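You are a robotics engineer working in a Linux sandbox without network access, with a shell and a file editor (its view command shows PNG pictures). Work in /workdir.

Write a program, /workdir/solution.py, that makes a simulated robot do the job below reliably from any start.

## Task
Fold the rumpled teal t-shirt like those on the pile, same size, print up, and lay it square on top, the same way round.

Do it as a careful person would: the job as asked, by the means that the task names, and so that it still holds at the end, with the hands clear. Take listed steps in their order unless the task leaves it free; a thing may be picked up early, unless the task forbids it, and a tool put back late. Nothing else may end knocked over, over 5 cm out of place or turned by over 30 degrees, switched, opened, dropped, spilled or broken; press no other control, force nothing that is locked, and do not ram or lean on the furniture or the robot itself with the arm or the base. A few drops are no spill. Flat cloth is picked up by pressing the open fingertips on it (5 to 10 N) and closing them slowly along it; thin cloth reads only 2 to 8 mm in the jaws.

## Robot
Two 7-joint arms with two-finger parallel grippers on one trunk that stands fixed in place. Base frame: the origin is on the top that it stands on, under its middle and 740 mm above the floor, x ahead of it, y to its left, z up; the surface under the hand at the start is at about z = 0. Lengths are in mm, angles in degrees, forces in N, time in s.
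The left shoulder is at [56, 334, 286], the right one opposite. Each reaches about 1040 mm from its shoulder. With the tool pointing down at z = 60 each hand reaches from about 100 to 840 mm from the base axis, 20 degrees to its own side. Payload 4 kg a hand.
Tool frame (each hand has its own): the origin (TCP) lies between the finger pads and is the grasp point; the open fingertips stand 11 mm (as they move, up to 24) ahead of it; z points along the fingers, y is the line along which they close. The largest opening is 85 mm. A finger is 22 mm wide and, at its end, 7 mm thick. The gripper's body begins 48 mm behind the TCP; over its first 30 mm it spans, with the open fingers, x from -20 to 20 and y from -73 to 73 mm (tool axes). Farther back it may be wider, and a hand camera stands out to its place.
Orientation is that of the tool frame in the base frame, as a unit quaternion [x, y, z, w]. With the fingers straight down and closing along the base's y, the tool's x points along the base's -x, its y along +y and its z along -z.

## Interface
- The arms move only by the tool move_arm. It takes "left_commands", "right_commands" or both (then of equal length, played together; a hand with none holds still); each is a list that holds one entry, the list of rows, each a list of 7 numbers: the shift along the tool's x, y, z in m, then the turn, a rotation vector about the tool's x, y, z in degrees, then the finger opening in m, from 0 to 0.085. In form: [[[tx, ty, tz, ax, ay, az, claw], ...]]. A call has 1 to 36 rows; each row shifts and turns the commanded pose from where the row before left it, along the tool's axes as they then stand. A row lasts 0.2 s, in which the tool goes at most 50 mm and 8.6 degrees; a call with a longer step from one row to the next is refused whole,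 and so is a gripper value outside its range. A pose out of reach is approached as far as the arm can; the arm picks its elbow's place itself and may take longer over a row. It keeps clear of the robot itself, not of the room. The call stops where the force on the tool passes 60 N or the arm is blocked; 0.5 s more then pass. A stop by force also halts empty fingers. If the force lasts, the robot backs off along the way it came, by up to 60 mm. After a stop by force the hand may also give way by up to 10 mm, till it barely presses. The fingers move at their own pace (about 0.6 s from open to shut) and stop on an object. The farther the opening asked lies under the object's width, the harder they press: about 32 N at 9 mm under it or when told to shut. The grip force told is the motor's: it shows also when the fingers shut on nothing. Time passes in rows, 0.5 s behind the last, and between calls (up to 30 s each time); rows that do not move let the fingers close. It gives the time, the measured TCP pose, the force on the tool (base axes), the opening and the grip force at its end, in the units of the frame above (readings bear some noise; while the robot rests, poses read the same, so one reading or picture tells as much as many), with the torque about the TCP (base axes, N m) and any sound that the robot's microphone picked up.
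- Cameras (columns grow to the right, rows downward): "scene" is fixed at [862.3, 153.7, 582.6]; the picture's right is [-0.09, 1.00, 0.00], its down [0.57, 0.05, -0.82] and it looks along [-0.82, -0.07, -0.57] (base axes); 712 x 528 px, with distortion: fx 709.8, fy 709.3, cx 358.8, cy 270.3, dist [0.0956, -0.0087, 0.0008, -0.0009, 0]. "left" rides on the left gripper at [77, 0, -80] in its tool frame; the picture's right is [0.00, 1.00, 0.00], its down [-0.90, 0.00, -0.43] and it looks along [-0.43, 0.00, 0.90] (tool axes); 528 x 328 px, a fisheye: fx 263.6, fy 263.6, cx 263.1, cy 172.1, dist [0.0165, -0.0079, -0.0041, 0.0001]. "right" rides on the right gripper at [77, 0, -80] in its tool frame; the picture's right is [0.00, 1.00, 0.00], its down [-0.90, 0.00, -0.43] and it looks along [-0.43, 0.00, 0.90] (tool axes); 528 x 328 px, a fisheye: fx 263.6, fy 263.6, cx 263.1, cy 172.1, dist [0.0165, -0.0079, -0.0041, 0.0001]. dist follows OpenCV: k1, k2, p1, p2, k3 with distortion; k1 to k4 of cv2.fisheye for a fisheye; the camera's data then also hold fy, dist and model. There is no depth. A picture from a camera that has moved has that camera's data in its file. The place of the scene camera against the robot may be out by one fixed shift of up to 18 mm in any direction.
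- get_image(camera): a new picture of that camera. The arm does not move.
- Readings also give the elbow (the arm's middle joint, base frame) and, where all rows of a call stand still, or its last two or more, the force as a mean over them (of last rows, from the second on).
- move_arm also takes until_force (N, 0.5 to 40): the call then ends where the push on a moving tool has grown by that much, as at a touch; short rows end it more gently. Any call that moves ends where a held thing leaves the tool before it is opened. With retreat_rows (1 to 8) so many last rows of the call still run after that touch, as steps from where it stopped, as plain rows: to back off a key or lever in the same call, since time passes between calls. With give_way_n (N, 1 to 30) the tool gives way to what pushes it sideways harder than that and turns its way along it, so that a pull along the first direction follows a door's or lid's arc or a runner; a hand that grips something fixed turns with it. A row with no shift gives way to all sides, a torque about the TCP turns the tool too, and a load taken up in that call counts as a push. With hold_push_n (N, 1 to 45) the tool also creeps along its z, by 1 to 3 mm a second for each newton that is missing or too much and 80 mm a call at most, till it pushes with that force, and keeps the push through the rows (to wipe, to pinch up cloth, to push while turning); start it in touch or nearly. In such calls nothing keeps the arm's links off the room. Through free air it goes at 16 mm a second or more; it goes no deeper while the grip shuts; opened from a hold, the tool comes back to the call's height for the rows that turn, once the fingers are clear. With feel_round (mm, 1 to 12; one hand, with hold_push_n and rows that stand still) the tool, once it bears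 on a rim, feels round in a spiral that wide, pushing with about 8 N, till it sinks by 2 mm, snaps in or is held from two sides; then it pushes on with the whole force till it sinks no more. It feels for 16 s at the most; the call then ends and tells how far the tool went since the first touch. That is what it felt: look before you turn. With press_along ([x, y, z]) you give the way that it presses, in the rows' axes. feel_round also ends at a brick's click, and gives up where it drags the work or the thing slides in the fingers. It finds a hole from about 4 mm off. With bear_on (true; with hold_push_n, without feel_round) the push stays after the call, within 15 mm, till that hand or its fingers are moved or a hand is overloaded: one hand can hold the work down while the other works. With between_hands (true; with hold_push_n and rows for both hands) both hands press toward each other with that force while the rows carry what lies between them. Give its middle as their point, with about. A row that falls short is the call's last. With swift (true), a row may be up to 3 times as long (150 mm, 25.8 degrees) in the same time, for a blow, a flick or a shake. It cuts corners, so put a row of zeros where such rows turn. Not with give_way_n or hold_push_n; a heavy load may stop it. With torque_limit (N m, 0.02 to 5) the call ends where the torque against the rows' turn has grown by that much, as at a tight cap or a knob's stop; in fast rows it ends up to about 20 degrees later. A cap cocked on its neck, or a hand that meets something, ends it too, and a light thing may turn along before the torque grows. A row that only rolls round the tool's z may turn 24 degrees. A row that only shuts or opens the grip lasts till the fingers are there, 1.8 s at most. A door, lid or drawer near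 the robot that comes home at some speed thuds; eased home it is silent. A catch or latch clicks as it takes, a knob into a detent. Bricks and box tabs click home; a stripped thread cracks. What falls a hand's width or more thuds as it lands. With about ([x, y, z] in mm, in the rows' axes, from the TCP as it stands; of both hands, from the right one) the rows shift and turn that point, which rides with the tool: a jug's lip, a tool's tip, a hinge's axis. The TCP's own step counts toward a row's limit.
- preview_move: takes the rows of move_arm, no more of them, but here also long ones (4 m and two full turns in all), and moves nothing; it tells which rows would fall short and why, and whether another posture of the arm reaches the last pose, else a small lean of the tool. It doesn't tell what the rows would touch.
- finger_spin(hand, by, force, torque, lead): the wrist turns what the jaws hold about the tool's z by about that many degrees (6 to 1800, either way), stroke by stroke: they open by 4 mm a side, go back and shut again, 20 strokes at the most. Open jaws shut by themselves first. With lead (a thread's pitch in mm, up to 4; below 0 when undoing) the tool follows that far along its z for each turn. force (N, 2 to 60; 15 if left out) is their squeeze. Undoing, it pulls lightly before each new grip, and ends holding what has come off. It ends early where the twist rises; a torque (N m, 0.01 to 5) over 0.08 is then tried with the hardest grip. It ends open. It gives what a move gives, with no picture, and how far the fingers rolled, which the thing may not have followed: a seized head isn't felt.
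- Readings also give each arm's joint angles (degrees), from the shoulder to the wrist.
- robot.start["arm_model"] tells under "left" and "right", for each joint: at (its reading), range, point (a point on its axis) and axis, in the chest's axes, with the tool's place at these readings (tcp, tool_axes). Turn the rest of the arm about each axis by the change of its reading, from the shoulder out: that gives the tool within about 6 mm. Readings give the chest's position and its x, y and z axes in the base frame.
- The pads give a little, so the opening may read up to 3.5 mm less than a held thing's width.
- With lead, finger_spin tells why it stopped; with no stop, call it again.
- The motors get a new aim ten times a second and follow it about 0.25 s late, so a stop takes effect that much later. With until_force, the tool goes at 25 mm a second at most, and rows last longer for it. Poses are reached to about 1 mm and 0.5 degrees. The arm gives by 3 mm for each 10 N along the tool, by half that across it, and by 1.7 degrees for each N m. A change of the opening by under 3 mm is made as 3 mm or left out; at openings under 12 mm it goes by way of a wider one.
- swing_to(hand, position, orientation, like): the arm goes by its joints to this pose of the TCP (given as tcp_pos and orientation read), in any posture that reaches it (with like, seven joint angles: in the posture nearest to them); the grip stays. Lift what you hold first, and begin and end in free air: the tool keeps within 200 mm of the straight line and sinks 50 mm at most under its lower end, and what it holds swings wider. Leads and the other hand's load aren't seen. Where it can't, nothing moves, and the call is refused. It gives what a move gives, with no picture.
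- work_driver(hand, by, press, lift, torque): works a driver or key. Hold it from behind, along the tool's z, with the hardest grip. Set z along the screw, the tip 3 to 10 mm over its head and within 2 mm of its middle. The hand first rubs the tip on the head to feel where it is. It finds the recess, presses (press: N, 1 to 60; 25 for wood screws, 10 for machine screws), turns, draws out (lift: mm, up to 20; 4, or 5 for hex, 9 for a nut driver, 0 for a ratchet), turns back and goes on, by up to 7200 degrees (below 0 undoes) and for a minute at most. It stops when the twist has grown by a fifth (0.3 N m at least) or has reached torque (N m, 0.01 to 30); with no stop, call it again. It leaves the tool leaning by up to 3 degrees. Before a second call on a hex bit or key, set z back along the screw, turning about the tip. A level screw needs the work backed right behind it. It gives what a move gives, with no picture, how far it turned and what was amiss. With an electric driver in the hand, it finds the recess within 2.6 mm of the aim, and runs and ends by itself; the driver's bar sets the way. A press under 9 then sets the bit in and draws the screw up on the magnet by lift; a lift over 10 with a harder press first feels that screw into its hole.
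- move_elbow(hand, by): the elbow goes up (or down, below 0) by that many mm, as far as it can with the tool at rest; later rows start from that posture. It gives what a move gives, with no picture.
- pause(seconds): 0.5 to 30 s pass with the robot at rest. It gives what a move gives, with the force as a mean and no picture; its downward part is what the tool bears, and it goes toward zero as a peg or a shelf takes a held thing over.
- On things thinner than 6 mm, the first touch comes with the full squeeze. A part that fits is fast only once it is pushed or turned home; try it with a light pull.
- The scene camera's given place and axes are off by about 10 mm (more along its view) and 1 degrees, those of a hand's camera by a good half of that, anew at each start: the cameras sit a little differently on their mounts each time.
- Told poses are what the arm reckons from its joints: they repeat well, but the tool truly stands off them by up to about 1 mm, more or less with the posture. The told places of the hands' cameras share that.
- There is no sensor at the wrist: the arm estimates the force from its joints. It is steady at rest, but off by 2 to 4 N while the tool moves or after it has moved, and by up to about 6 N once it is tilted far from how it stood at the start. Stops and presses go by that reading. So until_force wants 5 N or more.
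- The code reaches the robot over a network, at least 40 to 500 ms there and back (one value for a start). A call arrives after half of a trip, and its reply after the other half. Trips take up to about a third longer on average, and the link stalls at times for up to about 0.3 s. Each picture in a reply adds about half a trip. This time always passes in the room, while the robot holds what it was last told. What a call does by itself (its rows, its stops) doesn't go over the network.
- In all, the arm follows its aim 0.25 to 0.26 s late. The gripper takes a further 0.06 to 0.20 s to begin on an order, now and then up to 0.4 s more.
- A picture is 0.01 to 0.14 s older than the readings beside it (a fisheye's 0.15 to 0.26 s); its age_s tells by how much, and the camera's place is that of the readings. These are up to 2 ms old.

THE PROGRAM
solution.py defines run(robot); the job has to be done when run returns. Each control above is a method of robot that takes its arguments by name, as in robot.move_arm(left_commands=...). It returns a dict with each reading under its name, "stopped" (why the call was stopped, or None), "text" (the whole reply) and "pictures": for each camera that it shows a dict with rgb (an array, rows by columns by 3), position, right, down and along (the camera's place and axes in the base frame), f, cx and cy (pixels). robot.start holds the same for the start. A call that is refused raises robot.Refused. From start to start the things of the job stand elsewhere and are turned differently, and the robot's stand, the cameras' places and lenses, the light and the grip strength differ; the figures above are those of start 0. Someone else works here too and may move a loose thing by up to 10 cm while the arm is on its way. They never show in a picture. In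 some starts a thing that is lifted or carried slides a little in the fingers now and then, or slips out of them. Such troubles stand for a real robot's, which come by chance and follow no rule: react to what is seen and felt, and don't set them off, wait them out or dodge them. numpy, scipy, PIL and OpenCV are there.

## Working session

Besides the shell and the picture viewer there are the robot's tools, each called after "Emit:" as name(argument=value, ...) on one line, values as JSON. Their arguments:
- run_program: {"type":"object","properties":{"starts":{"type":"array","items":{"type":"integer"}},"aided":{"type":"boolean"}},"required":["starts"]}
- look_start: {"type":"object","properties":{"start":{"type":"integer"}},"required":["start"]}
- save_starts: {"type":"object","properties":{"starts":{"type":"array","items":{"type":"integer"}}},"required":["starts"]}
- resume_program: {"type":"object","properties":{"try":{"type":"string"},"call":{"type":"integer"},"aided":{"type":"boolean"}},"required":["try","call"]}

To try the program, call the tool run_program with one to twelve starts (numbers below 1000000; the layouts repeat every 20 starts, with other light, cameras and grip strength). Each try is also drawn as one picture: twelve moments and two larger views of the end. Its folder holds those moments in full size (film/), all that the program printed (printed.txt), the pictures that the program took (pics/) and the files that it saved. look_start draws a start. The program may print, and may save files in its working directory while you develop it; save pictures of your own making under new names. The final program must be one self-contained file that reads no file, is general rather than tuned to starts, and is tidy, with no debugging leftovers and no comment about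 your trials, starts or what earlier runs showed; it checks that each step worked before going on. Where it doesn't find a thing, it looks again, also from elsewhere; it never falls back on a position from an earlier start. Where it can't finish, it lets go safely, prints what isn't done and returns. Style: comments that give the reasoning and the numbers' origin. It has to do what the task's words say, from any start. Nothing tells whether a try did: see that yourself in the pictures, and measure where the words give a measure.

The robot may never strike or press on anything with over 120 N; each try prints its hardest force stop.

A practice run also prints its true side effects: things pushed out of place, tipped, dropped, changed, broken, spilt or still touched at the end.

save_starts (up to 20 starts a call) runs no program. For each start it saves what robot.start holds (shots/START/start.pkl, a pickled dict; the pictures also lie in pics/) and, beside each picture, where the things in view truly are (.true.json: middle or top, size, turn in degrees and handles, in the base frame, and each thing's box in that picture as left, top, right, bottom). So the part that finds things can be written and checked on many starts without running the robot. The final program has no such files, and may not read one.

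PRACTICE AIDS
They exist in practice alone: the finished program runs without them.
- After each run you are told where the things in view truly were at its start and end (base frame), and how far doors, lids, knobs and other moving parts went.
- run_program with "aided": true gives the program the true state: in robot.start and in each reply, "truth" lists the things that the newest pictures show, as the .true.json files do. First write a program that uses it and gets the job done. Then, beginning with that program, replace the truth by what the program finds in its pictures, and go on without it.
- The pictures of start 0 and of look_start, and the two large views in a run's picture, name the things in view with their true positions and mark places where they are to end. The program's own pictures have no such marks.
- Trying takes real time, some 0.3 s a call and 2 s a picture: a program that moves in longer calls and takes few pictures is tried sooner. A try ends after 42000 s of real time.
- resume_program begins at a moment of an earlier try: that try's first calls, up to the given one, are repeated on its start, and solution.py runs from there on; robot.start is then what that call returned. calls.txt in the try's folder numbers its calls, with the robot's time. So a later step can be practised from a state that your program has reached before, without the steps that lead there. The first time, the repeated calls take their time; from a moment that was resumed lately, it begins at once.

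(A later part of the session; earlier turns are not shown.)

```bash
cd /workdir && sed -n 830,1215p solution.py
```

```text
def folded_shirt(views, middle, top=None):
    """How well the views agree on a print near that place, and the folded shirt that bears it; None if what is there isn't one."""
    top, agreement = print_level(views, middle) if top is None else (top, 1.0)
    # Its rounded edges reach out farthest some 10 mm below the top.
    sight = Sight(views, Grid.round(middle, 280, 1.5), top - 10)
    for piece in sorted(sight.pieces(15000), key=lambda piece: norm(sight.grid.xy[piece].mean(0) - middle))[:1]:
        points, ink = sight.grid.xy[piece], sight.grid.xy[piece & sight.ink]
        box = box_round(points, top)
        if len(ink) < 200 or len(points) * sight.grid.step ** 2 < 0.82 * box.length * box.width or box.distance(middle) > 20:
            break
        # The print begins below the collar and runs on to the fold, so it lies off the middle, away from the collar.
        offset = box.local(ink.mean(0))
        if abs(offset[1]) > abs(offset[0]):
            box = replace(box, heading=box.heading + 90, length=box.width, width=box.length)
        return agreement, replace(box, heading=wrap(box.heading + 180 * (box.local(ink.mean(0))[0] > 0)))
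    return agreement, None


class Table:
    """The table's top, and how much free room there is round each spot of it."""

    def __init__(self, views):
        self.grid = grid = Grid((-900, -1200), (1200, 1200), 4.0)
        sight = Sight(views, grid, 0.0)
        wood = patches(grow(grow(sight.wood, -2), 2))
        if not wood:
            raise Trouble("no table in sight")
        # The views show the top's rim too, which makes it look some 8 mm larger on every side.
        self.from_edge = -box_round(grid.xy[grow(wood[0], -1)]).distance(grid.xy) - 8
        self.pieces = [grid.xy[piece] for piece in sight.pieces(4000) if (self.from_edge[piece] > 0).mean() > 0.5]
        # Where no view shows wood or cloth, something stands.
        free = np.any([view.is_wood(rgb) & shown for view in views for rgb, shown in [view.flatten(grid)]], 0) | grow(sight.cloth, 5)
        posts = np.min([norm(grid.xy - place) for place, *_ in POSTS], 0) - POST_RADIUS
        fixtures = grow(grow(~free & (self.from_edge > 16) & (posts > 25), -1), 3)
        self.from_fixtures = ndimage.gaussian_filter(grid.depth(~fixtures).clip(-50, 400), 1.5)
        # Cloth and fingers give the fixtures a wide berth, as a light sign is soon knocked over.
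        self.from_things = self.from_standing = np.minimum(self.from_fixtures - 30, posts)
        # Hanging cloth must not get between the columns or behind them.
        robot = [(-900, -385), (115, -385), (115, -260), (55, -100), (55, 100), (115, 260), (115, 385), (-900, 385)]
        self.from_robot = np.minimum(grid.depth(~grid.paint(robot)), self.from_fixtures)
        # shunned: the hands and spots at which a hand has failed to take hold; worn: sites that were used, and how much that counts against them.
        self.pile, self.shunned, self.worn = None, [], []

    def mark(self, pile):
        # The lower shirts stick out from under the top one by a finger's width.
        self.pile, self.from_things = pile, np.minimum(self.from_standing, pile.distance(self.grid.xy) - 12)

    def over_pile(self, points):
        return np.hypot(excess(self.pile.distance(points)), excess(points[..., 2] - self.pile.top))

    def over_fixtures(self, points):
        # What stands on a shop's table is taken to be 10 cm tall.
        return np.hypot(excess(self.grid.read(self.from_fixtures, points[..., :2])), excess(points[..., 2] - 100))

    def cells(self, xy):
        cells = np.clip(np.rint(self.grid.cell(xy)).astype(int), 0, np.array(self.grid.shape[::-1]) - 1)
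        return cells[..., 1], cells[..., 0]

    def room(self, xy, overhang=0.0):
        """How far xy is from the nearest thing in the way, or from the table's edge moved out by overhang."""
        cells = self.cells(xy)
        return np.minimum(self.from_things[cells], self.from_edge[cells] + overhang)


def viewpoints(target, table, height, turn=0.0, apart=170.0):
    """Poses in which both cameras look down at the target, one from each side, with the fingers out of its way."""
    offsets = np.stack(np.meshgrid(*[np.arange(-600, 601, 30.0)] * 2), -1).reshape(-1, 2)
    poses, first = {}, None
    for h in sorted(HANDS, key=lambda h: norm(target - FOOT[h])):
        heading = np.full(len(offsets), bearing(target - FOOT[h]) + SIDE[h] * turn)
        # The middle of the view that the fingers leave free is 15 degrees off the tool's axis, toward them.
        lean = toward(heading) * (15 + np.degrees(np.arctan2(-dot(offsets, toward(heading)), height)))[:, None]
        axes = tool_axes(heading, lean)
        p = at(target + offsets, height) - axes @ np.array([77.0, 0.0, -80.0])
        posture = Posture(h, p, heading, axes)
        fault = posture.faults(table).sum(-1) + (0 if first is None else posture.clash(first))
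        k = np.argmin(norm(offsets - (0, SIDE[h] * apart)) + 30 * fault)
        poses[h] = Pose(p[k], heading[k], lean[k], 85.0)
        first = poses[h].posture(h)
    return poses


# ---------------------------------------------------------------- looking and handling

class Worker:
    """The robot with its eyes and hands, and what it knows of the table."""

    def __init__(self, robot):
        self.robot, self.arms = robot, Arms(robot)
        self.mounts = {h: np.zeros(6) for h in HANDS}
        self.table = None
        # Where the fingers last let go of the cloth, the side that they left folded in as they laid it out,
        # and how many pinches in a row have come up empty.
        self.released, self.tucked, self.misses = np.zeros((0, 2)), [], 0

    def photos(self, poses):
        # The last rows stand still, as a fisheye's picture is up to 0.26 s old.
        self.arms.play({h: [pose, pose] for h, pose in poses.items()})
        return [View(h, self.robot.get_image(camera=h)["pictures"][h], self.mounts[h]) for h in poses]

    def look(self, target, height=600.0):
        """Four views of the target, so that fingers and arms hide no part of it in all of them."""
        views = []
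        for poses in (viewpoints(target, self.table, height), viewpoints(target, self.table, height - 40, turn=45.0, apart=130.0)):
            if self.arms.swing(poses):
                views += self.photos(poses)
        if not views:
            raise Trouble("the cameras can't be brought over the table")
        return views

    def ready(self, plan):
        """Go to where the plan begins. False if the arms can't get there, or can't follow it from there."""
        return (self.arms.swing({**PARKED, **{h: way[0] for h, way in plan.poses.items()}})
                and self.arms.can_play({h: way[1:] for h, way in plan.poses.items()}))

    def handle(self, plan, pin=False, turn_back=False, least=0.8):
        """Pinch the cloth, take it along the plan's ways, and let go of it. least: what the jaws must then read;
        empty they read 0, with a single fold of this cloth about 2 mm. If it slips from one hand,
        the other lays it down all the same, or with turn_back where it came from."""
        arms, ways = self.arms, plan.ways
        self.pinch(plan, least)
        self.released, self.tucked = np.array([grip.way[-1, :2] for grip in plan.grips.values()]), []
        grip = next(iter(plan.grips.values()))
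        reached, last = 0, len(grip.way) - 1
        for stop in ([grip.rest] if grip.rest else []) + [last]:
            done = arms.play({h: way[reached + 1:stop + 1] for h, way in ways.items()})
            slipped = min(map(arms.width, ways)) < 0.8
            if slipped or not done:
                reached = min(range(reached, stop + 1), key=lambda k: sum(norm(way[k].p - arms.aim[h].p) for h, way in ways.items()))
                if max(map(arms.width, ways)) > 0.8:
                    rest = range(reached, 0, -1) if turn_back else range(min(reached + 1, last), last + 1)
                    arms.play({h: [way[k] for k in rest or [1]] for h, way in ways.items()})
                self.drop(ways)
                raise Trouble("the cloth slipped on the way" if slipped else "an arm was cut short on the way")
            reached = stop
        self.let_go(plan, pin)

    def drop(self, hands):
        """Open the jaws where they are, and rise."""
        aim = self.arms.aim
        self.arms.play({h: [aim[h].moved(0, 40.0), aim[h].moved(UP * excess(HOVER + 25 - aim[h].p[2]), 40.0)] for h in hands})

    def retire(self):
        """Let go of whatever is held, and take the hands away from the work."""
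        try:
            self.drop(HANDS)
            self.arms.swing(PARKED)
        except (Trouble, self.robot.Refused) as trouble:
            print("The hands are not parked:", trouble)

    def shun(self, plan, hands):
        self.table.shunned += [(h, plan.grips[h].way[0, :2]) for h in hands]

    def come_down(self, plan, ways):
        """Sink to 45 mm over the first of these poses, and then go through them, pressing on what is there."""
        if not (self.arms.play({h: [plan.poses[h][0].moved(0, way[0].gap), way[0].moved(UP * 45)] for h, way in ways.items()})
                and self.arms.play({h: [way[0].moved(UP * 10), *way] for h, way in ways.items()}, pressing=True)):
            self.shun(plan, [h for h in ways if h + " hand" in self.arms.now["text"]] or ways)
            self.drop(ways)
            raise Missed("a hand did not get down to the cloth")

    def pinch(self, plan, least):
        # The inner finger stays where it is put down and pins the cloth, while the outer one sweeps the edge up to it.
        # Aiming 1 mm into the table presses with 5 to 8 N, as the arm gives by 3 mm for 10 N.
        depth, ways = 0.6 + 0.6 * min(self.misses, 2), {}
        for h, grip in plan.grips.items():
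            gaps = grip.gap * np.array([1, 1, 0.8, 0.6, 0.4, 0.2, 0, 0, 0])
            ways[h] = [plan.ways[h][0].opened(gap, toward(grip.out[0])).moved(UP * (np.sin(np.radians(grip.cant)) * gap / 2 - depth)) for gap in gaps]
        self.misses += 1
        self.come_down(plan, ways)
        empty = [h for h in ways if self.arms.width(h) < least]
        if empty:
            self.shun(plan, empty if self.misses > 2 else [])
            self.drop(ways)
            raise Missed("a pinch came up short")
        self.misses = 0

    def let_go(self, plan, pin):
        """Open with the trailing finger at rest, so that the held edge unrolls forward, stroke it flat, and rise.
        With pin, that finger first comes down on the cloth and keeps it from springing back."""
        arms, ways = self.arms, {}
        if pin:
            arms.touch_down(plan.ways, 16.0)
        for h, grip in plan.grips.items():
            on, wide = grip.onward(), grip.loose * grip.gap
            opening = [arms.aim[h].opened(gap, on).moved(-on * lag) for gap, lag in [(12.0, 3), (0.7 * wide, 2), (wide, 0)]]
            stroke = [plan.ways[h][-1].opened(wide, on).moved(on * s + UP * z) for s, z in [(0, 0), (grip.wipe, 0), (grip.wipe, 35)]]
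            ways[h] = opening + stroke + [plan.poses[h][-1].moved(0, wide)]
        if not arms.play(ways):
            self.drop(ways)

    def rub(self, plan):
        """Press the shut fingertips on the cloth, slide them along their ways, and rise."""
        self.come_down(plan, {h: [way[0]] * 2 for h, way in plan.ways.items()})
        self.arms.play({h: way[1:] + way[-1:] * 2 for h, way in plan.ways.items()}, pace=10.0, pressing=True)
        if not self.arms.play({h: [self.arms.aim[h].moved(UP * 30), poses[-1]] for h, poses in plan.poses.items()}):
            self.drop(plan.ways)


# ---------------------------------------------------------------- the ways of the fingertips

def fold_grips(picks, ends, height, **how):
    """An edge goes over on an arc that is flatter than a half circle, so that it doesn't pull on the fold."""
    angle, grips = np.linspace(0, np.pi, 11), []
    for pick, end in zip(picks, ends):
        xy = pick + (end - pick) * ((1 - np.cos(angle)) / 2)[:, None]
        z = 0.375 * norm(end - pick) * np.sin(angle) + height * np.minimum(1, angle / 1.2)
        grips.append(Grip(at(xy, z), np.full(len(angle), bearing(pick - end)), **how))
    return either_hand(grips)


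def rub_grips(starts, ends, heights):
    """Shut fingertips slide in straight lines. How deep they aim sets how hard they press."""
    out = np.full(5, bearing(starts[0] - starts[1]))
    return either_hand([Grip(at(np.linspace(start, end, 5), z), out + 90, 45.0, 110.0, gap=0.0, wipe=0.0) for start, end, z in zip(starts, ends, heights)])


def clear_of_columns(xy):
    """The nearest place where an arm can hold its hand high: not over its own column."""
    for foot in FOOT.values():
        xy = xy + unit(xy - foot) * excess(300 - norm(xy - foot))
    return xy


def transit(start, end, top):
    """The points at which hanging cloth is carried from one place to another, at that height or above."""
    if min(start[0], end[0]) > -60:
        return at([clear_of_columns(np.maximum((start + end) / 2, (220, -np.inf)))], top)
    # What stands behind the robot is reached round the mast, through the middle of the gap between it and a column.
    turns = np.clip(np.linspace(bearing(start), bearing(end), 8)[1:-1], -125, 125)
    return at(toward(turns) * (162 + 1.4 * excess(90 - np.abs(turns)))[:, None], top)


def lay_grips(bites, middle, ends, travel, hang, drag, base=0.0, floor=0.0, height=10.0, slack=15.0, **how):
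    """Peel the cloth off the table till it hangs free, and lay it down again while travelling on, so that it
    trails out flat behind the hands. bites: (place, bearing of the edge); middle: of the cloth as it lies;
    ends: where the fingertips let go; hang: the cloth's length below them; drag: how far its end is to slide;
    base and floor: the levels from which it is taken and on which it is laid."""
    picks, ends, way = np.array([bite[0] for bite in bites]), np.array(ends), toward(travel)
    first, last = picks.mean(0), ends.mean(0)
    # A hand that ends farther on has more cloth under it, and rides higher by as much.
    lead = (ends - last) @ way
    top, start = hang + max(base, floor) + 25, last - way * (hang + drag)
    peak = first + unit(middle - first) * min(norm(middle - first), 0.5 * hang)
    peak = clear_of_columns(peak + unit(start - peak) * min(norm(start - peak), 40))
    peel = np.array([(0, 0, 0), (0.15, 0.28, 0), (0.45, 0.58, 0.1), (0.8, 0.85, 0.3), (1, 1, 0.5)])
    carried = np.vstack([transit(peak, start, top), at(start, top)])
    # The cloth is paid out straight down as the hands go on.
    down = np.array([(0.08, 0.9), (0.3, 0.72), (0.55, 0.5), (0.78, 0.28), (0.93, 0.12), (1, 0)])
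    centre = np.vstack([at(first + (peak - first) * peel[:, :1], base + (top - base) * peel[:, 1]), carried,
                        at(start + (last - start) * down[:, :1], floor + height + (hang - height) * down[:, 1])])
    rest = len(centre) - len(down) - 1
    turned, raised = (np.pad(begun, (0, len(centre) - len(begun)), constant_values=1) for begun in ([*peel[:, 2], 0.8], peel[:, 1]))
    landed = np.pad(np.pi / 2 * down[:, 0] ** 2, (rest + 1, 0))
    tilt = at(np.sin(landed)[:, None] * way, np.cos(landed) * raised)
    choices = []
    for hands in itertools.permutations(HANDS, len(bites)):
        if len(bites) == 1:
            turn, half, line = wrap(travel - bites[0][1], 180) * turned, np.zeros(len(turned)), 0.0
        else:
            # The line from the right hand to the left one turns the way round on which the arms don't cross.
            before, after = (SIDE[hands[0]] * (pair[0] - pair[1]) for pair in (picks, ends - lead[:, None] * way))
            line = 90 + wrap(bearing(before) - 90)
            turn = (90 + wrap(bearing(after) - 90) - line) * turned
            half = (norm(before) + (norm(after) - norm(before)) * turned) / 2
        choices.append({h: Grip(centre + at(SIDE[h] * half[:, None] * toward(line + turn), 0.0) + ahead * tilt, out + turn, slack, rest=rest, **how)
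                        for h, (_, out), ahead in zip(hands, bites, lead)})
    return choices


def mirror(point, a, b):
    across = left_of(unit(b - a))
    return point - 2 * ((point - a) @ across) * across


def strokes(cloth, ridge, across):
    """Ways to pull a ridge flat, best first: one hand pins the cloth on one side of it, and the other draws the edge on its far side
    outward. A pleat holds up to 40 mm of cloth; once it is out, the lighter finger slides."""
    outward = bearing(ridge - cloth.middle)
    options = []
    for way in across + np.array([0, 20, -20, 180, 200, 160]):
        ahead, behind = (cloth.run(ridge, s * toward(way)) - 22 for s in (1, -1))
        behind = min(behind, max(100, 220 - ahead))
        if ahead > 0 and behind > 20 and ahead + behind > 150:
            points = ridge + np.outer([ahead, -behind, ahead + 45, -behind], toward(way))
            # Strokes that fan out from the middle gather no cloth between them.
            options.append((ahead + abs(wrap(way - across, 180)) + abs(wrap(way - outward)), rub_grips(points[:2], points[2:], (0.5, -3.0))))
    return [choices for _, choices in sorted(options, key=lambda option: option[0])]


def slides(outline, place, site):
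    """Ways to draw a flat shape from one place to another by two spots on its leading side, best first."""
    points, normals = trace(outline, 20.0)
    spots = points - 28 * normals
    spots = spots[spatial.distance.cdist(spots, points).min(1) > 24]
    starts, ends = place.world(spots), site.world(spots)
    way = unit((ends - starts).mean(0))
    # The two hands need 130 mm between them.
    crowded = np.where(spatial.distance.cdist(starts, starts) < 130, np.inf, 0.0)
    for fan in (0.7, 0.35, 1.5):
        leads = np.add.outer(*(starts @ (way + s * fan * left_of(way)) for s in (1, -1))) - crowded
        pair = list(np.unravel_index(np.argmax(leads), leads.shape))
        yield rub_grips(starts[pair], ends[pair], (0.5, 0.5))


class Pattern:
    """The folds that bring the flat shirt to the size of those on the pile, in the shirt's own frame."""
    # The two hands hold the strip this far from its middle, where the flaps are.
    SPREAD = np.array([67.0, -67.0])

    def __init__(self, pile):
        # The flaps ease outward while the shirt is carried, so the hem end is folded narrower, to hide under the chest.
        self.half_top, self.half_hem = pile.width / 2 + 1, pile.width / 2 - 8
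        # Where along the shirt the hem comes to lie: the thick cross fold takes up 3 mm. It must stay short of the shoulders.
        self.hem = min(2 * (LENGTH - pile.length - 3), 398.0)
        self.length = LENGTH - self.hem / 2 - 3

    def crease(self, side):
        return np.array([0, side * self.half_hem]), np.array([LENGTH, side * self.half_top])

    def beyond(self, points, side):
        return side * points[:, 1] > np.interp(points[:, 0], (0, LENGTH), (self.half_hem, self.half_top))

    def outline(self, sides):
        """The outline with these sides folded in."""
        points = trace(OUTLINE, 4.0)[0]
        for side in sides:
            points = points[~self.beyond(points, side)]
        return points

    def flap(self, side):
        """What that side covers once it is folded in."""
        points = self.outline([])
        return np.array([mirror(point, *self.crease(side)) for point in points[self.beyond(points, side)]])

    def side_picks(self, side):
        return (np.array([SLEEVE_TIP, HEM_CORNER]) + SIDE_INSETS) * (1, side)

    def side_fold(self, place, side, picks):
        return fold_grips(picks, [place.world(mirror(place.local(pick), *self.crease(side))) for pick in picks], 13.0)

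    def lay(self, bites, middle, site, to, tuck, gap):
        """Trail the shirt out by a sleeve and a hem corner, which end on the side 'to' of the site.
        With tuck, that side never comes down beyond its crease: the hands turn back and fold it in."""
        ends = self.side_picks(to)
        hang, travel = SLEEVE_TIP[1] + abs(ends[:, 1].mean()) + 10, site.heading + 90 * to
        if not tuck:
            return lay_grips(bites, middle, site.world(ends), travel, hang, drag=60.0, gap=gap, wipe=12.0)
        # They turn 130 mm up. The cloth then slants down at about 50 degrees, and so lags 60 mm behind.
        lays = lay_grips(bites, middle, site.world(ends) + 60 * toward(travel), travel, hang - 20, drag=100.0, gap=gap)
        return [{h: replace(grip, way=np.vstack([grip.way[:-2], fold[h].way[5:]]), out=np.pad(grip.out, (0, 4), "edge")) for h, grip in lay.items()}
                for lay, fold in zip(lays, self.side_fold(site, to, site.world(ends)))]

    def hem_fold(self, place, fit=None):
        """fit: the strip as it is seen; without it, as it should be."""
        spread, begins, tucks = self.SPREAD, np.zeros(2), 0.0
        if fit is not None:
            line = np.linspace(-40, 40, 5)
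            edge = np.polyfit(line, [fit.end(across, -1) for across in line], 1)
            # A finger that stands half off the strip's side gathers nothing.
            spread = spread + np.clip(np.clip(spread, *fit.span(edge[1] + INSET) + (18, -18)) - spread, -12, 12)
            begins = np.array([fit.end(across, -1) for across in spread])
            # A hem that is merely askew pulls straight when it is lifted. Where a corner is turned in, the pinch
            # lies deeper in the cloth, and has to stop short by as much.
            tucks = excess(begins - np.polyval(edge, spread))
        return fold_grips(place.world(np.column_stack([begins + INSET, spread])),
                          place.world(np.column_stack([np.full(2, self.hem - INSET) - tucks, spread])), 22.0, skew=25.0, gap=36.0, wipe=0.0)

    def packet(self, place):
        return Box(place.world((LENGTH - self.length / 2, 0)), place.heading, self.length, 2 * self.half_top, 20.0)

    def carry(self, packet, pile, misses=0):
        """The packet is taken by its fold, which leaves the collar uncreased. Trailed onto the pile from beyond its collar end,
        it comes to lie print up."""
        # The inner plies turn back short of the outer one. A deep pinch clamps them too, so that no flap opens while it hangs.
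        # Bent the other way at the release and stroked out, the fold ends some 8 mm nearer to the fingers than it began.
        inset, drag, shift, how = 38.0 + 7 * min(misses, 2), 50.0, 8.0, dict(wring=14.0)
        if pile.origin[0] < 60:
            # Among the robot's posts there is room neither for a long way nor for opening the jaws wide.
            inset, drag, shift, how = 52.0, 22.0, 3.0, dict(wring=30.0, loose=0.35)
        local, gap = np.column_stack([np.full(2, inset - packet.length / 2), self.SPREAD]), inset + 20
        ends = pile.world(local * (1, -1) - (shift, 0))
        # The inner finger stands on 12 mm of cloth, and the outer one has to reach the table.
        return lay_grips([(pick, packet.heading + 180) for pick in packet.world(local)], packet.world((-packet.length / 4, 0)), ends,
                         pile.heading + 180, hang=packet.length - inset, drag=drag, floor=pile.top, height=20.0, slack=8.0,
                         skew=20.0, gap=gap, wipe=0.0, cant=np.degrees(12.0 / gap), **how)
```

```bash
cd /workdir && sed -n 1215,1642p solution.py
```

```text
                         skew=20.0, gap=gap, wipe=0.0, cant=np.degrees(12.0 / gap), **how)


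# ---------------------------------------------------------------- where to work

def rank_places(table, needs, pairs, curtain, surcharge, apart):
    """Places for a piece of work, best first. needs: (points, room wanted round them, overhang allowed);
    pairs: ways of two hands at table height; curtain: points over which the cloth hangs. All in the place's own frame.
    apart: by how many mm, or a third as many degrees, the places differ at least."""
    spots = table.grid.xy[::4, ::4].reshape(-1, 2)
    spots = spots[(table.room(spots) > 0) & (norm(spots) < 900)]
    found = []
    for heading in range(0, 360, 6):
        place = Place(spots[:, None], float(heading))
        # Room that is short counts much; more of it than is needed still counts a little.
        short = np.concatenate([room - table.room(place.world(points), overhang) for points, room, overhang in needs]
                               + [0.5 * (50 - table.from_robot[table.cells(place.world(curtain))])], -1)
        cost = 6 * excess(short.max(-1)) + 2 * excess(short).sum(-1) + 0.5 * excess(short + 40).max(-1)
        cost += surcharge(place)
        keep = np.argsort(cost)[:250]
        place, cost = Place(spots[keep, None], float(heading)), cost[keep]
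        for a, b in pairs:
            a, b = place.world(a), place.world(b)
            cost += np.minimum(pair_awkwardness(a, b).max(-1), pair_awkwardness(b, a).max(-1))
        found += [(c, Place(spot, float(heading))) for c, spot in zip(cost, spots[keep])]
    tried = []
    for cost, place in sorted(found, key=lambda entry: entry[0]):
        if not any(norm(place.origin - t.origin) < apart and abs(wrap(place.heading - t.heading)) < apart / 3 for t in tried):
            tried.append(place)
            yield cost, place


def fold_sites(table, pattern, done, surcharge, apart, laid_by=0):
    """Where the hands may reach all that is left to fold once these sides are done. laid_by: the side by which the shirt is brought there."""
    sides = [s for s in (1, -1) if s not in done]
    pairs = [[np.array([pick, mirror(pick, *pattern.crease(s))]) for pick in pattern.side_picks(s)] for s in sides]
    pairs.append([np.array([(along, across) for along in (INSET, pattern.hem / 2, pattern.hem)]) for across in pattern.SPREAD])
    if laid_by in done:
        pairs.append([[pick - (0, 60 * laid_by)] for pick in pattern.side_picks(laid_by)])
    # The outer finger comes down beside each edge that is pinched, and must find the table there.
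    beside = [(-15, across) for across in pattern.SPREAD]
    beside += [(corner + (0, 15)) * (1, s) for corner in (SLEEVE_TIP, HEM_CORNER) for s in sides]
    needs = [(trace(pattern.outline(done), 45.0)[0], 8, 20), (np.array([(80, 0), (195, 0), (310, 0)]), 100, 20), (np.array(beside), 15, 0)]
    curtain = np.array([(-30, 310), (100, 310), (230, 310), (360, 310)]) * (1, -laid_by)
    if laid_by:
        needs.append((np.array([SLEEVE_TIP + (-30, 45), SLEEVE_TIP + (-90, 20), HEM_CORNER + (-25, 50)]) * (1, -laid_by), 5, 100))

    def surcharges(place):
        # The packet turns over on its way to the pile; beyond that, the wrists can't turn it far.
        turn = 2 * excess(abs(wrap(place.heading - table.pile.heading - 180)) - 70)
        return surcharge(place) + turn + sum(weight * excess(1 - norm(place.origin[:, 0] - site.origin) / 120 - abs(wrap(place.heading - site.heading)) / 45)
                                             for site, weight in table.worn)
    return rank_places(table, needs, pairs, curtain if laid_by else curtain[1:3], surcharges, apart)


def site_cost(site, done, table, pattern):
    """How hard the folds that are left and the carry would be for a shirt lying there; infinite if none of them can come next."""
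    def cost(choices, tolerance=4.0):
        return min((plan.cost for plan in plan_moves(choices, table, tolerance)), default=np.inf)

    sides = [cost(pattern.side_fold(site, s, site.world(pattern.side_picks(s)))) for s in (1, -1) if s not in done]
    if sides and min(sides) == np.inf:
        return np.inf
    last = cost(pattern.hem_fold(site))
    if last < np.inf:
        last += cost(pattern.carry(pattern.packet(site), table.pile), 7.0)
    # A later step that is out of reach takes one more slide.
    return np.minimum([*sides, last], 50.0).sum() if sides else last


def lanes(table, middle):
    """Where to draw the shirt out by one corner, which ends at the place's origin, so that both its ends can be pinched."""
    line = np.column_stack([np.arange(-500, 1, 50.0), np.zeros(11)])
    # It may come to lie 150 mm to either side, and slides off the table if much of it hangs over: the edge counts far more than the pile.
    needs = [(line[2:-1], 85, -55), (line[1:], 0, -110), (np.array([(10, 0), (-420, 0), (-500, 0)]), 50, 0), (np.array([(-560, 0)]), 20, 60)]
    return rank_places(table, needs, [(line[-1:], line[:3])], [(-560, 0)],
                       lambda place: 0.03 * norm(place.world([(-580, 0)])[:, 0] - middle) + 0.1 * norm(place.world([(-250, 0)])[:, 0] - (350, 0)), 90.0)


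def spreads(table, a, b):
    """Where to lay the shirt down by two far ends, so that either end can be pinched together with the far corner."""
    half = np.array([(15, 0), (15, 80), (15, 165), (15, 250), (-100, 230), (-200, 180), (-280, 130), (-290, 40)], float)
    needs = [(np.vstack([half, half * (1, -1)]), 15, 0), (np.array([(-120, -100), (-120, 0), (-120, 100)]), 100, 0),
             (np.array([(-330, -130), (-330, 0), (-330, 130)]), 5, 60)]
    pairs = [([(0, 220)], [(0, -220)])] + [([(0, 220 * s)], [(-260, 110 * s)]) for s in (1, -1)]
    return rank_places(table, needs, pairs, [(-330, -130), (-330, 0), (-330, 130)],
                       lambda place: 0.4 * abs(wrap(place.heading + 90 - bearing(a - b), 180)), 60.0)


# ---------------------------------------------------------------- the job

# One go at the job takes 10 to 15 minutes. For so many seconds a shirt that lies askew on the pile
# is taken off again; after so many the robot gives up.
TIME_FOR_CARE, TIME_IN_ALL = 3000.0, 7200.0
# Poses of the left hand, mirrored for the right one, from which the table is surveyed: x, y, z, heading, lean.
# Ahead, inward, outward, then two low ones: near and far views together tell a camera's shift from its turn.
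LOOKOUTS = [(420, 230, 560, -20, 22), (330, 230, 540, -95, 22), (340, 480, 520, 70, 25), (330, 230, 300, -30, 25), (260, 300, 330, 40, 10)]
MORE_LOOKOUTS = [(520, 330, 460, 10, 25), (250, 560, 460, 110, 20), (380, 180, 450, -50, 10)]


class Job(Worker):
    def __init__(self, robot):
        super().__init__(robot)
        # where: the shirt is expected there; levels: all readings of the pile's height; sites: the costs of those that were weighed.
        self.where, self.pattern, self.levels, self.sites = np.array([420.0, 0.0]), None, [], {}

    def spent(self):
        return self.arms.now["time_s"] - self.robot.start["time_s"]

    def haste(self):
        """Grows from 0 to 1 with the time spent. The more it is, the nearer to the task's limits the work may come."""
        return min(self.spent() / TIME_FOR_CARE, 1.0)

    def survey(self):
        """Look over the whole table, learn how the hand cameras sit, and find the pile and the shirt."""
        def poses(x, y, z, heading, lean):
            return {h: Pose(np.array([x, y * SIDE[h], z], float), heading * SIDE[h], toward(heading * SIDE[h]) * lean, 85.0) for h in HANDS}

        views = []
        for lookouts in (LOOKOUTS, MORE_LOOKOUTS):
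            if not self.arms.swing(poses(400, 330, 480, 0, 22)):
                raise Trouble("the cameras can't be brought over the table")
            for lookout in lookouts:
                views += self.photos(poses(*lookout))
            for _ in range(2):
                calibrate(views, self.mounts, Grid((-200, -700), (900, 700), 2.0))
            self.table = Table(views)
            found = [entry for piece in self.table.pieces for entry in [folded_shirt(views, piece.mean(0))] if entry[1] is not None]
            if found:
                break
        else:
            raise Trouble("no pile of folded shirts in sight")
        pile = max(found, key=lambda entry: entry[0])[1]
        self.table.mark(pile)
        self.levels.append(pile.top)
        self.where = next((piece.mean(0) for piece in self.table.pieces if pile.distance(piece.mean(0)) > 0), self.where)
        self.measure_pile()

    def measure_pile(self):
        """Look at the bare pile from near by."""
        middle = self.table.pile.origin
        views = self.look(middle, 480.0)
        self.levels.append(print_level(views, middle)[0])
        self.note_pile(folded_shirt(views, middle, float(np.median(self.levels)))[1], 30.0, 0.0)

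    def note_pile(self, box, tolerance, least):
        """Take the box for the pile if it is of the pile's size, and so not run together with other cloth, and has moved by at least so much."""
        pile = self.table.pile
        if box is not None and max(abs(box.length - pile.length), abs(box.width - pile.width)) < tolerance:
            if norm(box.corners() - pile.corners()).max() > least:
                self.table.mark(box)
                self.sites = {}

    def find(self, level=4.0):
        """Look at the shirt, and whether the pile is still in its place."""
        elsewhere = iter(np.array([(420.0, 0.0), (280.0, 480.0), (280.0, -480.0)]))
        for _ in range(6):
            views = self.look(self.where)
            self.note_pile(folded_shirt(views, self.table.pile.origin, self.table.pile.top)[1], 12.0, 20.0)
            sight = Sight(views, Grid.round(self.where, 560, 2.0), level, self.table.pile)
            # Even in a heap it covers 30000 square mm. What is much smaller is a part of it that hangs from the pile.
            pieces = [piece for piece in sight.pieces(12000) if (self.table.room(sight.grid.xy[piece]) > -10).mean() > 0.3]
            if pieces:
                cloth, aimed = Cloth(sight, pieces[0]), self.where
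                self.where = cloth.middle
                if norm(cloth.middle - aimed) < 170:
                    return cloth
            elif (spot := next(elsewhere, None)) is not None:
                self.where = spot
            else:
                break
        raise Lost("the shirt is not to be seen on the table")

    def begin(self, choices, tolerance=4.0):
        """The best plan for the choices that the arms can follow, with the hands at its beginning. None if there is none."""
        return next(filter(self.ready, plan_moves(choices, self.table, tolerance)[:3]), None)

    def begin_at(self, places, choices, tries):
        """The same at the first of the places where there is one, and that place."""
        for _, place in itertools.islice(places, tries):
            plan = self.begin(choices(place))
            if plan:
                return plan, place
        return None, None

    def draw_out(self, cloth):
        """Hang the shirt by one corner and trail it out on the table. What hung lowest is a true corner of it, and now lies farthest back."""
        corners = [*cloth.ends()] + [cloth.outermost(toward(way)) for way in range(0, 360, 45)]
        if len(self.released):
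            corners.sort(key=lambda corner: -norm(corner - self.released).min())
        for corner in corners:
            bite = cloth.bite(corner, self.misses)
            if self.table.room(bite[0] + 45 * toward(bite[1])) < 3:
                continue
            plan, lane = self.begin_at(lanes(self.table, cloth.middle), lambda lane: lay_grips(
                [bite], cloth.middle, [lane.origin], lane.heading, hang=510.0, drag=50.0, slack=20.0, gap=self.gap()), 6)
            if plan:
                self.where = lane.world((-220, 0))
                # The whole shirt hangs from one hand, and a single ply may slide out of it.
                return self.handle(plan, least=1.7 - 0.3 * min(self.misses, 3))
        raise Trouble("no end of the shirt is within reach")

    def take_off(self):
        """Pinch whatever lies on the pile, and trail it out on the table."""
        pile = self.table.pile
        if self.misses > 3:
            raise Hopeless("the shirt is neither on the table nor on the pile")
        for spot, turn in itertools.product(np.roll([(-40, 0), (0, 45), (0, -45), (50, 0)], -self.misses, 0), (180, 90)):
            plan, lane = self.begin_at(lanes(self.table, pile.origin), lambda lane: lay_grips(
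                [(pile.world(spot), pile.heading + turn)], pile.origin, [lane.origin], lane.heading, hang=400.0, drag=50.0,
                base=pile.top + 8, slack=40.0, skew=100.0, gap=44.0), 6)
            if plan:
                self.where = lane.world((-200, 0))
                return self.handle(plan)
        raise Hopeless("the shirt can't be taken off the pile")

    def gap(self):
        return 32.0 + 8 * min(self.misses, 2)

    def spread(self, cloth):
        """Lift the shirt by both ends and lay it down sideways: it then lies open but for one fold along that line."""
        bites = [cloth.bite(corner, self.misses) for corner in cloth.ends()]
        if min(self.table.room(pick + 45 * toward(out)) for pick, out in bites) < 3:
            return False
        half = min(norm(bites[0][0] - bites[1][0]), 450.0) / 2
        plan, place = self.begin_at(spreads(self.table, *cloth.ends()), lambda place: [
            choice for s in (1, -1) for choice in lay_grips(bites, cloth.middle, place.world([(0, s * half), (0, -s * half)]),
                                                            place.heading, hang=310.0, drag=35.0, slack=20.0, gap=self.gap(), wipe=0.0)], 12)
        if plan:
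            self.where = place.world((-130, 0))
            self.handle(plan)
        return plan is not None

    def rated(self, sites, done):
        """The first few sites at which the next fold can be done, best first."""
        found = []
        for count, (cost, site) in enumerate(itertools.islice(sites, 48)):
            key = (*site.origin, site.heading, *done)
            if key not in self.sites:
                self.sites[key] = site_cost(site, done, self.table, self.pattern)
            if np.isfinite(self.sites[key]):
                found.append((cost + 6 * self.sites[key], site))
            if len(found) >= (7 if count < 16 else 2):
                break
        return sorted(found, key=lambda entry: entry[0])

    def lay_flat(self, cloth, fit, side, to):
        """Lift the shirt by the sleeve and the hem of one side and trail it out where it is to be folded, with
        those corners on the side 'to' of it. If that is its other side, it has been turned over."""
        bites = [(pick, fit.place.heading + 90 * side) for pick in fit.side_picks(side)]
        # At the table's very edge a pinch is worth one attempt.
        if min(self.table.room(pick + 40 * toward(out), 0.0 if self.misses else 25.0) for pick, out in bites) < 0:
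            return False
        # A site that costs over 1000 is a hand's width short of room or reach. With one side folded in, the shirt needs 160 mm less.
        for tucked in ([], [to]):
            sites = self.rated(fold_sites(self.table, self.pattern, tucked, lambda place: 0.0, 45.0, to), tucked)
            if sites and sites[0][0] < 1000:
                break
        plan, site = self.begin_at(sites, lambda site: self.pattern.lay(bites, cloth.middle, site, to, bool(tucked), self.gap()), 7)
        if plan:
            # How smooth it comes to lie depends on how the hands lean there. If it takes many lays, other sites get their turn.
            self.table.worn.append((site, 30.0))
            self.where = site.world((LENGTH / 2, 0))
            self.handle(plan)
            self.tucked = tucked
        return plan is not None

    def rub_any(self, options):
        """Do the first of these rubs that the arms can. False if there is none."""
        plan = next(filter(None, map(self.begin, options)), None)
        if plan:
            self.rub(plan)
        return plan is not None

    def open_up(self):
        """Work the shirt open till it lies flat and smooth, print down."""
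        stroked, smoothings = 0, 0
        while self.spent() < TIME_IN_ALL:
            cloth = self.find()
            fit, flaps = cloth.fit(self.pattern.outline(self.tucked))[0], [self.pattern.flap(s) for s in self.tucked]
            print_up = len(cloth.ink) * cloth.grid.step ** 2 > 500
            misfits = {s: fit.side_misfits(s) for s in (1, -1) if s not in self.tucked}
            whole = fit.stray < 2000 and fit.missing < 9000 and all(sleeve < 45 and hem < 26 for sleeve, hem in misfits.values())
            try:
                if whole and not print_up:
                    area, ridge, across = fit.ridges(flaps)
                    # A pleat shows as a ridge. Cloth that is missing without one is folded under; half the collar makes 2000 square mm.
                    if area < 2500 + 250 * smoothings + 2000 * self.haste() and fit.missing < 900 + 600 * self.haste():
                        return fit
                    smoothings += 1
                    if area > 2500 and stroked < 5 and self.rub_any(strokes(cloth, ridge, across)):
                        stroked += 1
                        continue
                stroked = 0
                # The corners that were last held may have a tuck in them, which a pinch there would keep.
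                sides = sorted((s for s in misfits if fit.score > 330 and misfits[s].max() < 52),
                               key=lambda s: misfits[s].sum() + 40 * np.all(norm(fit.side_picks(s)[:, None] - self.released).min(1, initial=999) < 50))
                if any(self.lay_flat(cloth, fit, s, s * turn) for turn in ((-1, 1) if print_up else (1, -1)) for s in sides):
                    continue
                if len(self.released) != 1 or norm(np.subtract(*cloth.ends())) < 440 or not self.spread(cloth):
                    self.draw_out(cloth)
            except Trouble as trouble:
                print(trouble)
        raise Trouble("the shirt would not lie flat")

    def slide(self, fit, done):
        """Slide the shirt a little way, to where the hands can reach its next fold. Gives its new place."""
        marks = np.array([(0, 150), (0, -150), (LENGTH, 150), (LENGTH, -150)])

        def distance(place):
            moved = norm(place.world(marks) - fit.place.world(marks)).max(-1)
            return 0.7 * moved + 5 * excess(moved - 150) + 10 * excess(25 - moved)

        for _, site in self.rated(fold_sites(self.table, self.pattern, done, distance, 24.0), done):
            if self.rub_any(slides(self.pattern.outline(done), fit.place, site)):
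                return site
        raise Trouble("the hands can't reach the next fold")

    def can_carry(self, place):
        """Whether the arms could take the shirt to the pile once it is folded there."""
        plan = self.begin(self.pattern.carry(self.pattern.packet(place), self.table.pile), 7.0)
        if plan is None:
            self.table.worn.append((place, 300.0))
        return plan is not None

    def fold(self, fit):
        """Fold in both sides, then the hem up to the shoulders. Gives the shirt's place."""
        pattern, done = self.pattern, list(self.tucked)
        for _ in range(10):
            place, plan = fit.place, None
            try:
                for side in (s for s in (1, -1) if s not in done):
                    plan = self.begin(pattern.side_fold(place, side, fit.side_picks(side)), 6.0)
                    if plan:
                        self.handle(plan)
                        done.append(side)
                        break
                if not plan and len(done) == 2 and self.can_carry(place):
                    plan = self.begin(pattern.hem_fold(place, fit), 6.0)
                    if plan:
                        self.handle(plan, pin=True, least=1.5)
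                        return place
                if not plan:
                    place = self.slide(fit, done)
            except Missed as missed:
                print(missed)
            self.where = place.world((LENGTH / 2, 0))
            fit = Fit(self.find(), pattern.outline(done), place)
            if fit.stray > 1500 or fit.missing > 4000:
                raise Trouble("a side fold is not straight")
        raise Trouble("the folds did not come off")

    def see_packet(self, place):
        """Measure the folded shirt, and see that it is square and of the pile's size."""
        pile, self.where = self.table.pile, self.pattern.packet(place).origin
        cloth = self.find(10.0)
        fold, sides = cloth.askew(place.heading + 180), np.mean([cloth.askew(place.heading + turn) for turn in (90, -90)])
        # Both the fold and the sides have a say in how it hangs.
        frame = Place(place.origin, place.heading + (fold + sides) / 2)
        low, high = np.percentile(frame.local(cloth.edge), (4, 96), axis=0)
        packet = Box(frame.world((low + high) / 2), frame.heading, *(high - low), 20.0)
        if max(abs(packet.length - pile.length), abs(packet.width - pile.width)) > 20:
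            raise Trouble("the folded shirt is not of the pile's size")
        if abs(fold - sides) > 5 + 6 * self.haste():
            raise Trouble("the folded shirt is not square")
        return packet

    def stack(self, place):
        """Carry the packet to the pile."""
        self.measure_pile()
        for _ in range(3):
            plan = self.begin(self.pattern.carry(self.see_packet(place), self.table.pile, self.misses), 10.0)
            if plan is None:
                self.table.worn.append((place, 300.0))
                raise Trouble("the hands can't carry the folded shirt to the pile")
            try:
                # The outer ply alone reads 3 mm, all plies read 7 to 8. With less than all, a flap slips out on the way.
                return self.handle(plan, pin=True, turn_back=True, least=6.7 - 0.6 * self.misses)
            except Missed as missed:
                print(missed)
        raise Trouble("the folded shirt can't be picked up")

    def check(self):
        """See that a print lies one shirt higher than before, and that all above the pile keeps to its edges."""
        pile = self.table.pile
        self.where, views = pile.origin, self.look(pile.origin, 480.0)
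        level, agreement = print_level(views, pile.origin)
        grid = Grid.round(pile.origin, 260, 1.5)
        pieces = [grid.xy[piece] for piece in Sight(views, grid, pile.top + 14).pieces(15000) if pile.distance(grid.xy[piece].mean(0)) < 0]
        ink = grid.xy[Sight(views, grid, level).ink]
        if not pieces or not len(ink) or agreement < 0.6 or level < pile.top + 11:
            raise Trouble("the shirt does not lie print up on the pile")
        local, box = pile.local(pieces[0]), box_round(pieces[0])
        over = np.array([local.max(0), -local.min(0)]) - (pile.length / 2, pile.width / 2)
        filled = len(local) * grid.step ** 2 / (box.length * box.width)
        # The task allows 25 mm at the edges and 15 for what sticks out; the views are good to about 5.
        haste = self.haste()
        if (np.abs(over).max() > 14 + 10 * haste or abs(pile.local(ink.mean(0))[1]) > 14 + 8 * haste
                or filled < 0.895 - 0.04 * haste or abs(wrap(box.heading - pile.heading, 90)) > 4 + 4 * haste):
            raise Askew("the shirt does not lie square on the pile")

    def do(self):
        self.survey()
        failure = None
        for _ in range(40):
            if self.spent() > (TIME_FOR_CARE if isinstance(failure, Askew) else TIME_IN_ALL):
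                break
            try:
                if isinstance(failure, (Lost, Askew)):
                    self.take_off()
                self.pattern = Pattern(self.table.pile)
                self.stack(self.fold(self.open_up()))
                return self.check()
            except (Trouble, self.robot.Refused, *GARBLED) as trouble:
                print(trouble)
                failure = trouble
        raise Hopeless(f"there is no time for another go, and {failure}")


def run(robot):
    job = Job(robot)
    try:
        job.do()
        print("The shirt lies folded on the pile.")
    except (Hopeless, Trouble, robot.Refused, *GARBLED) as trouble:
        print("Not done:", trouble)
    finally:
        job.retire()
```

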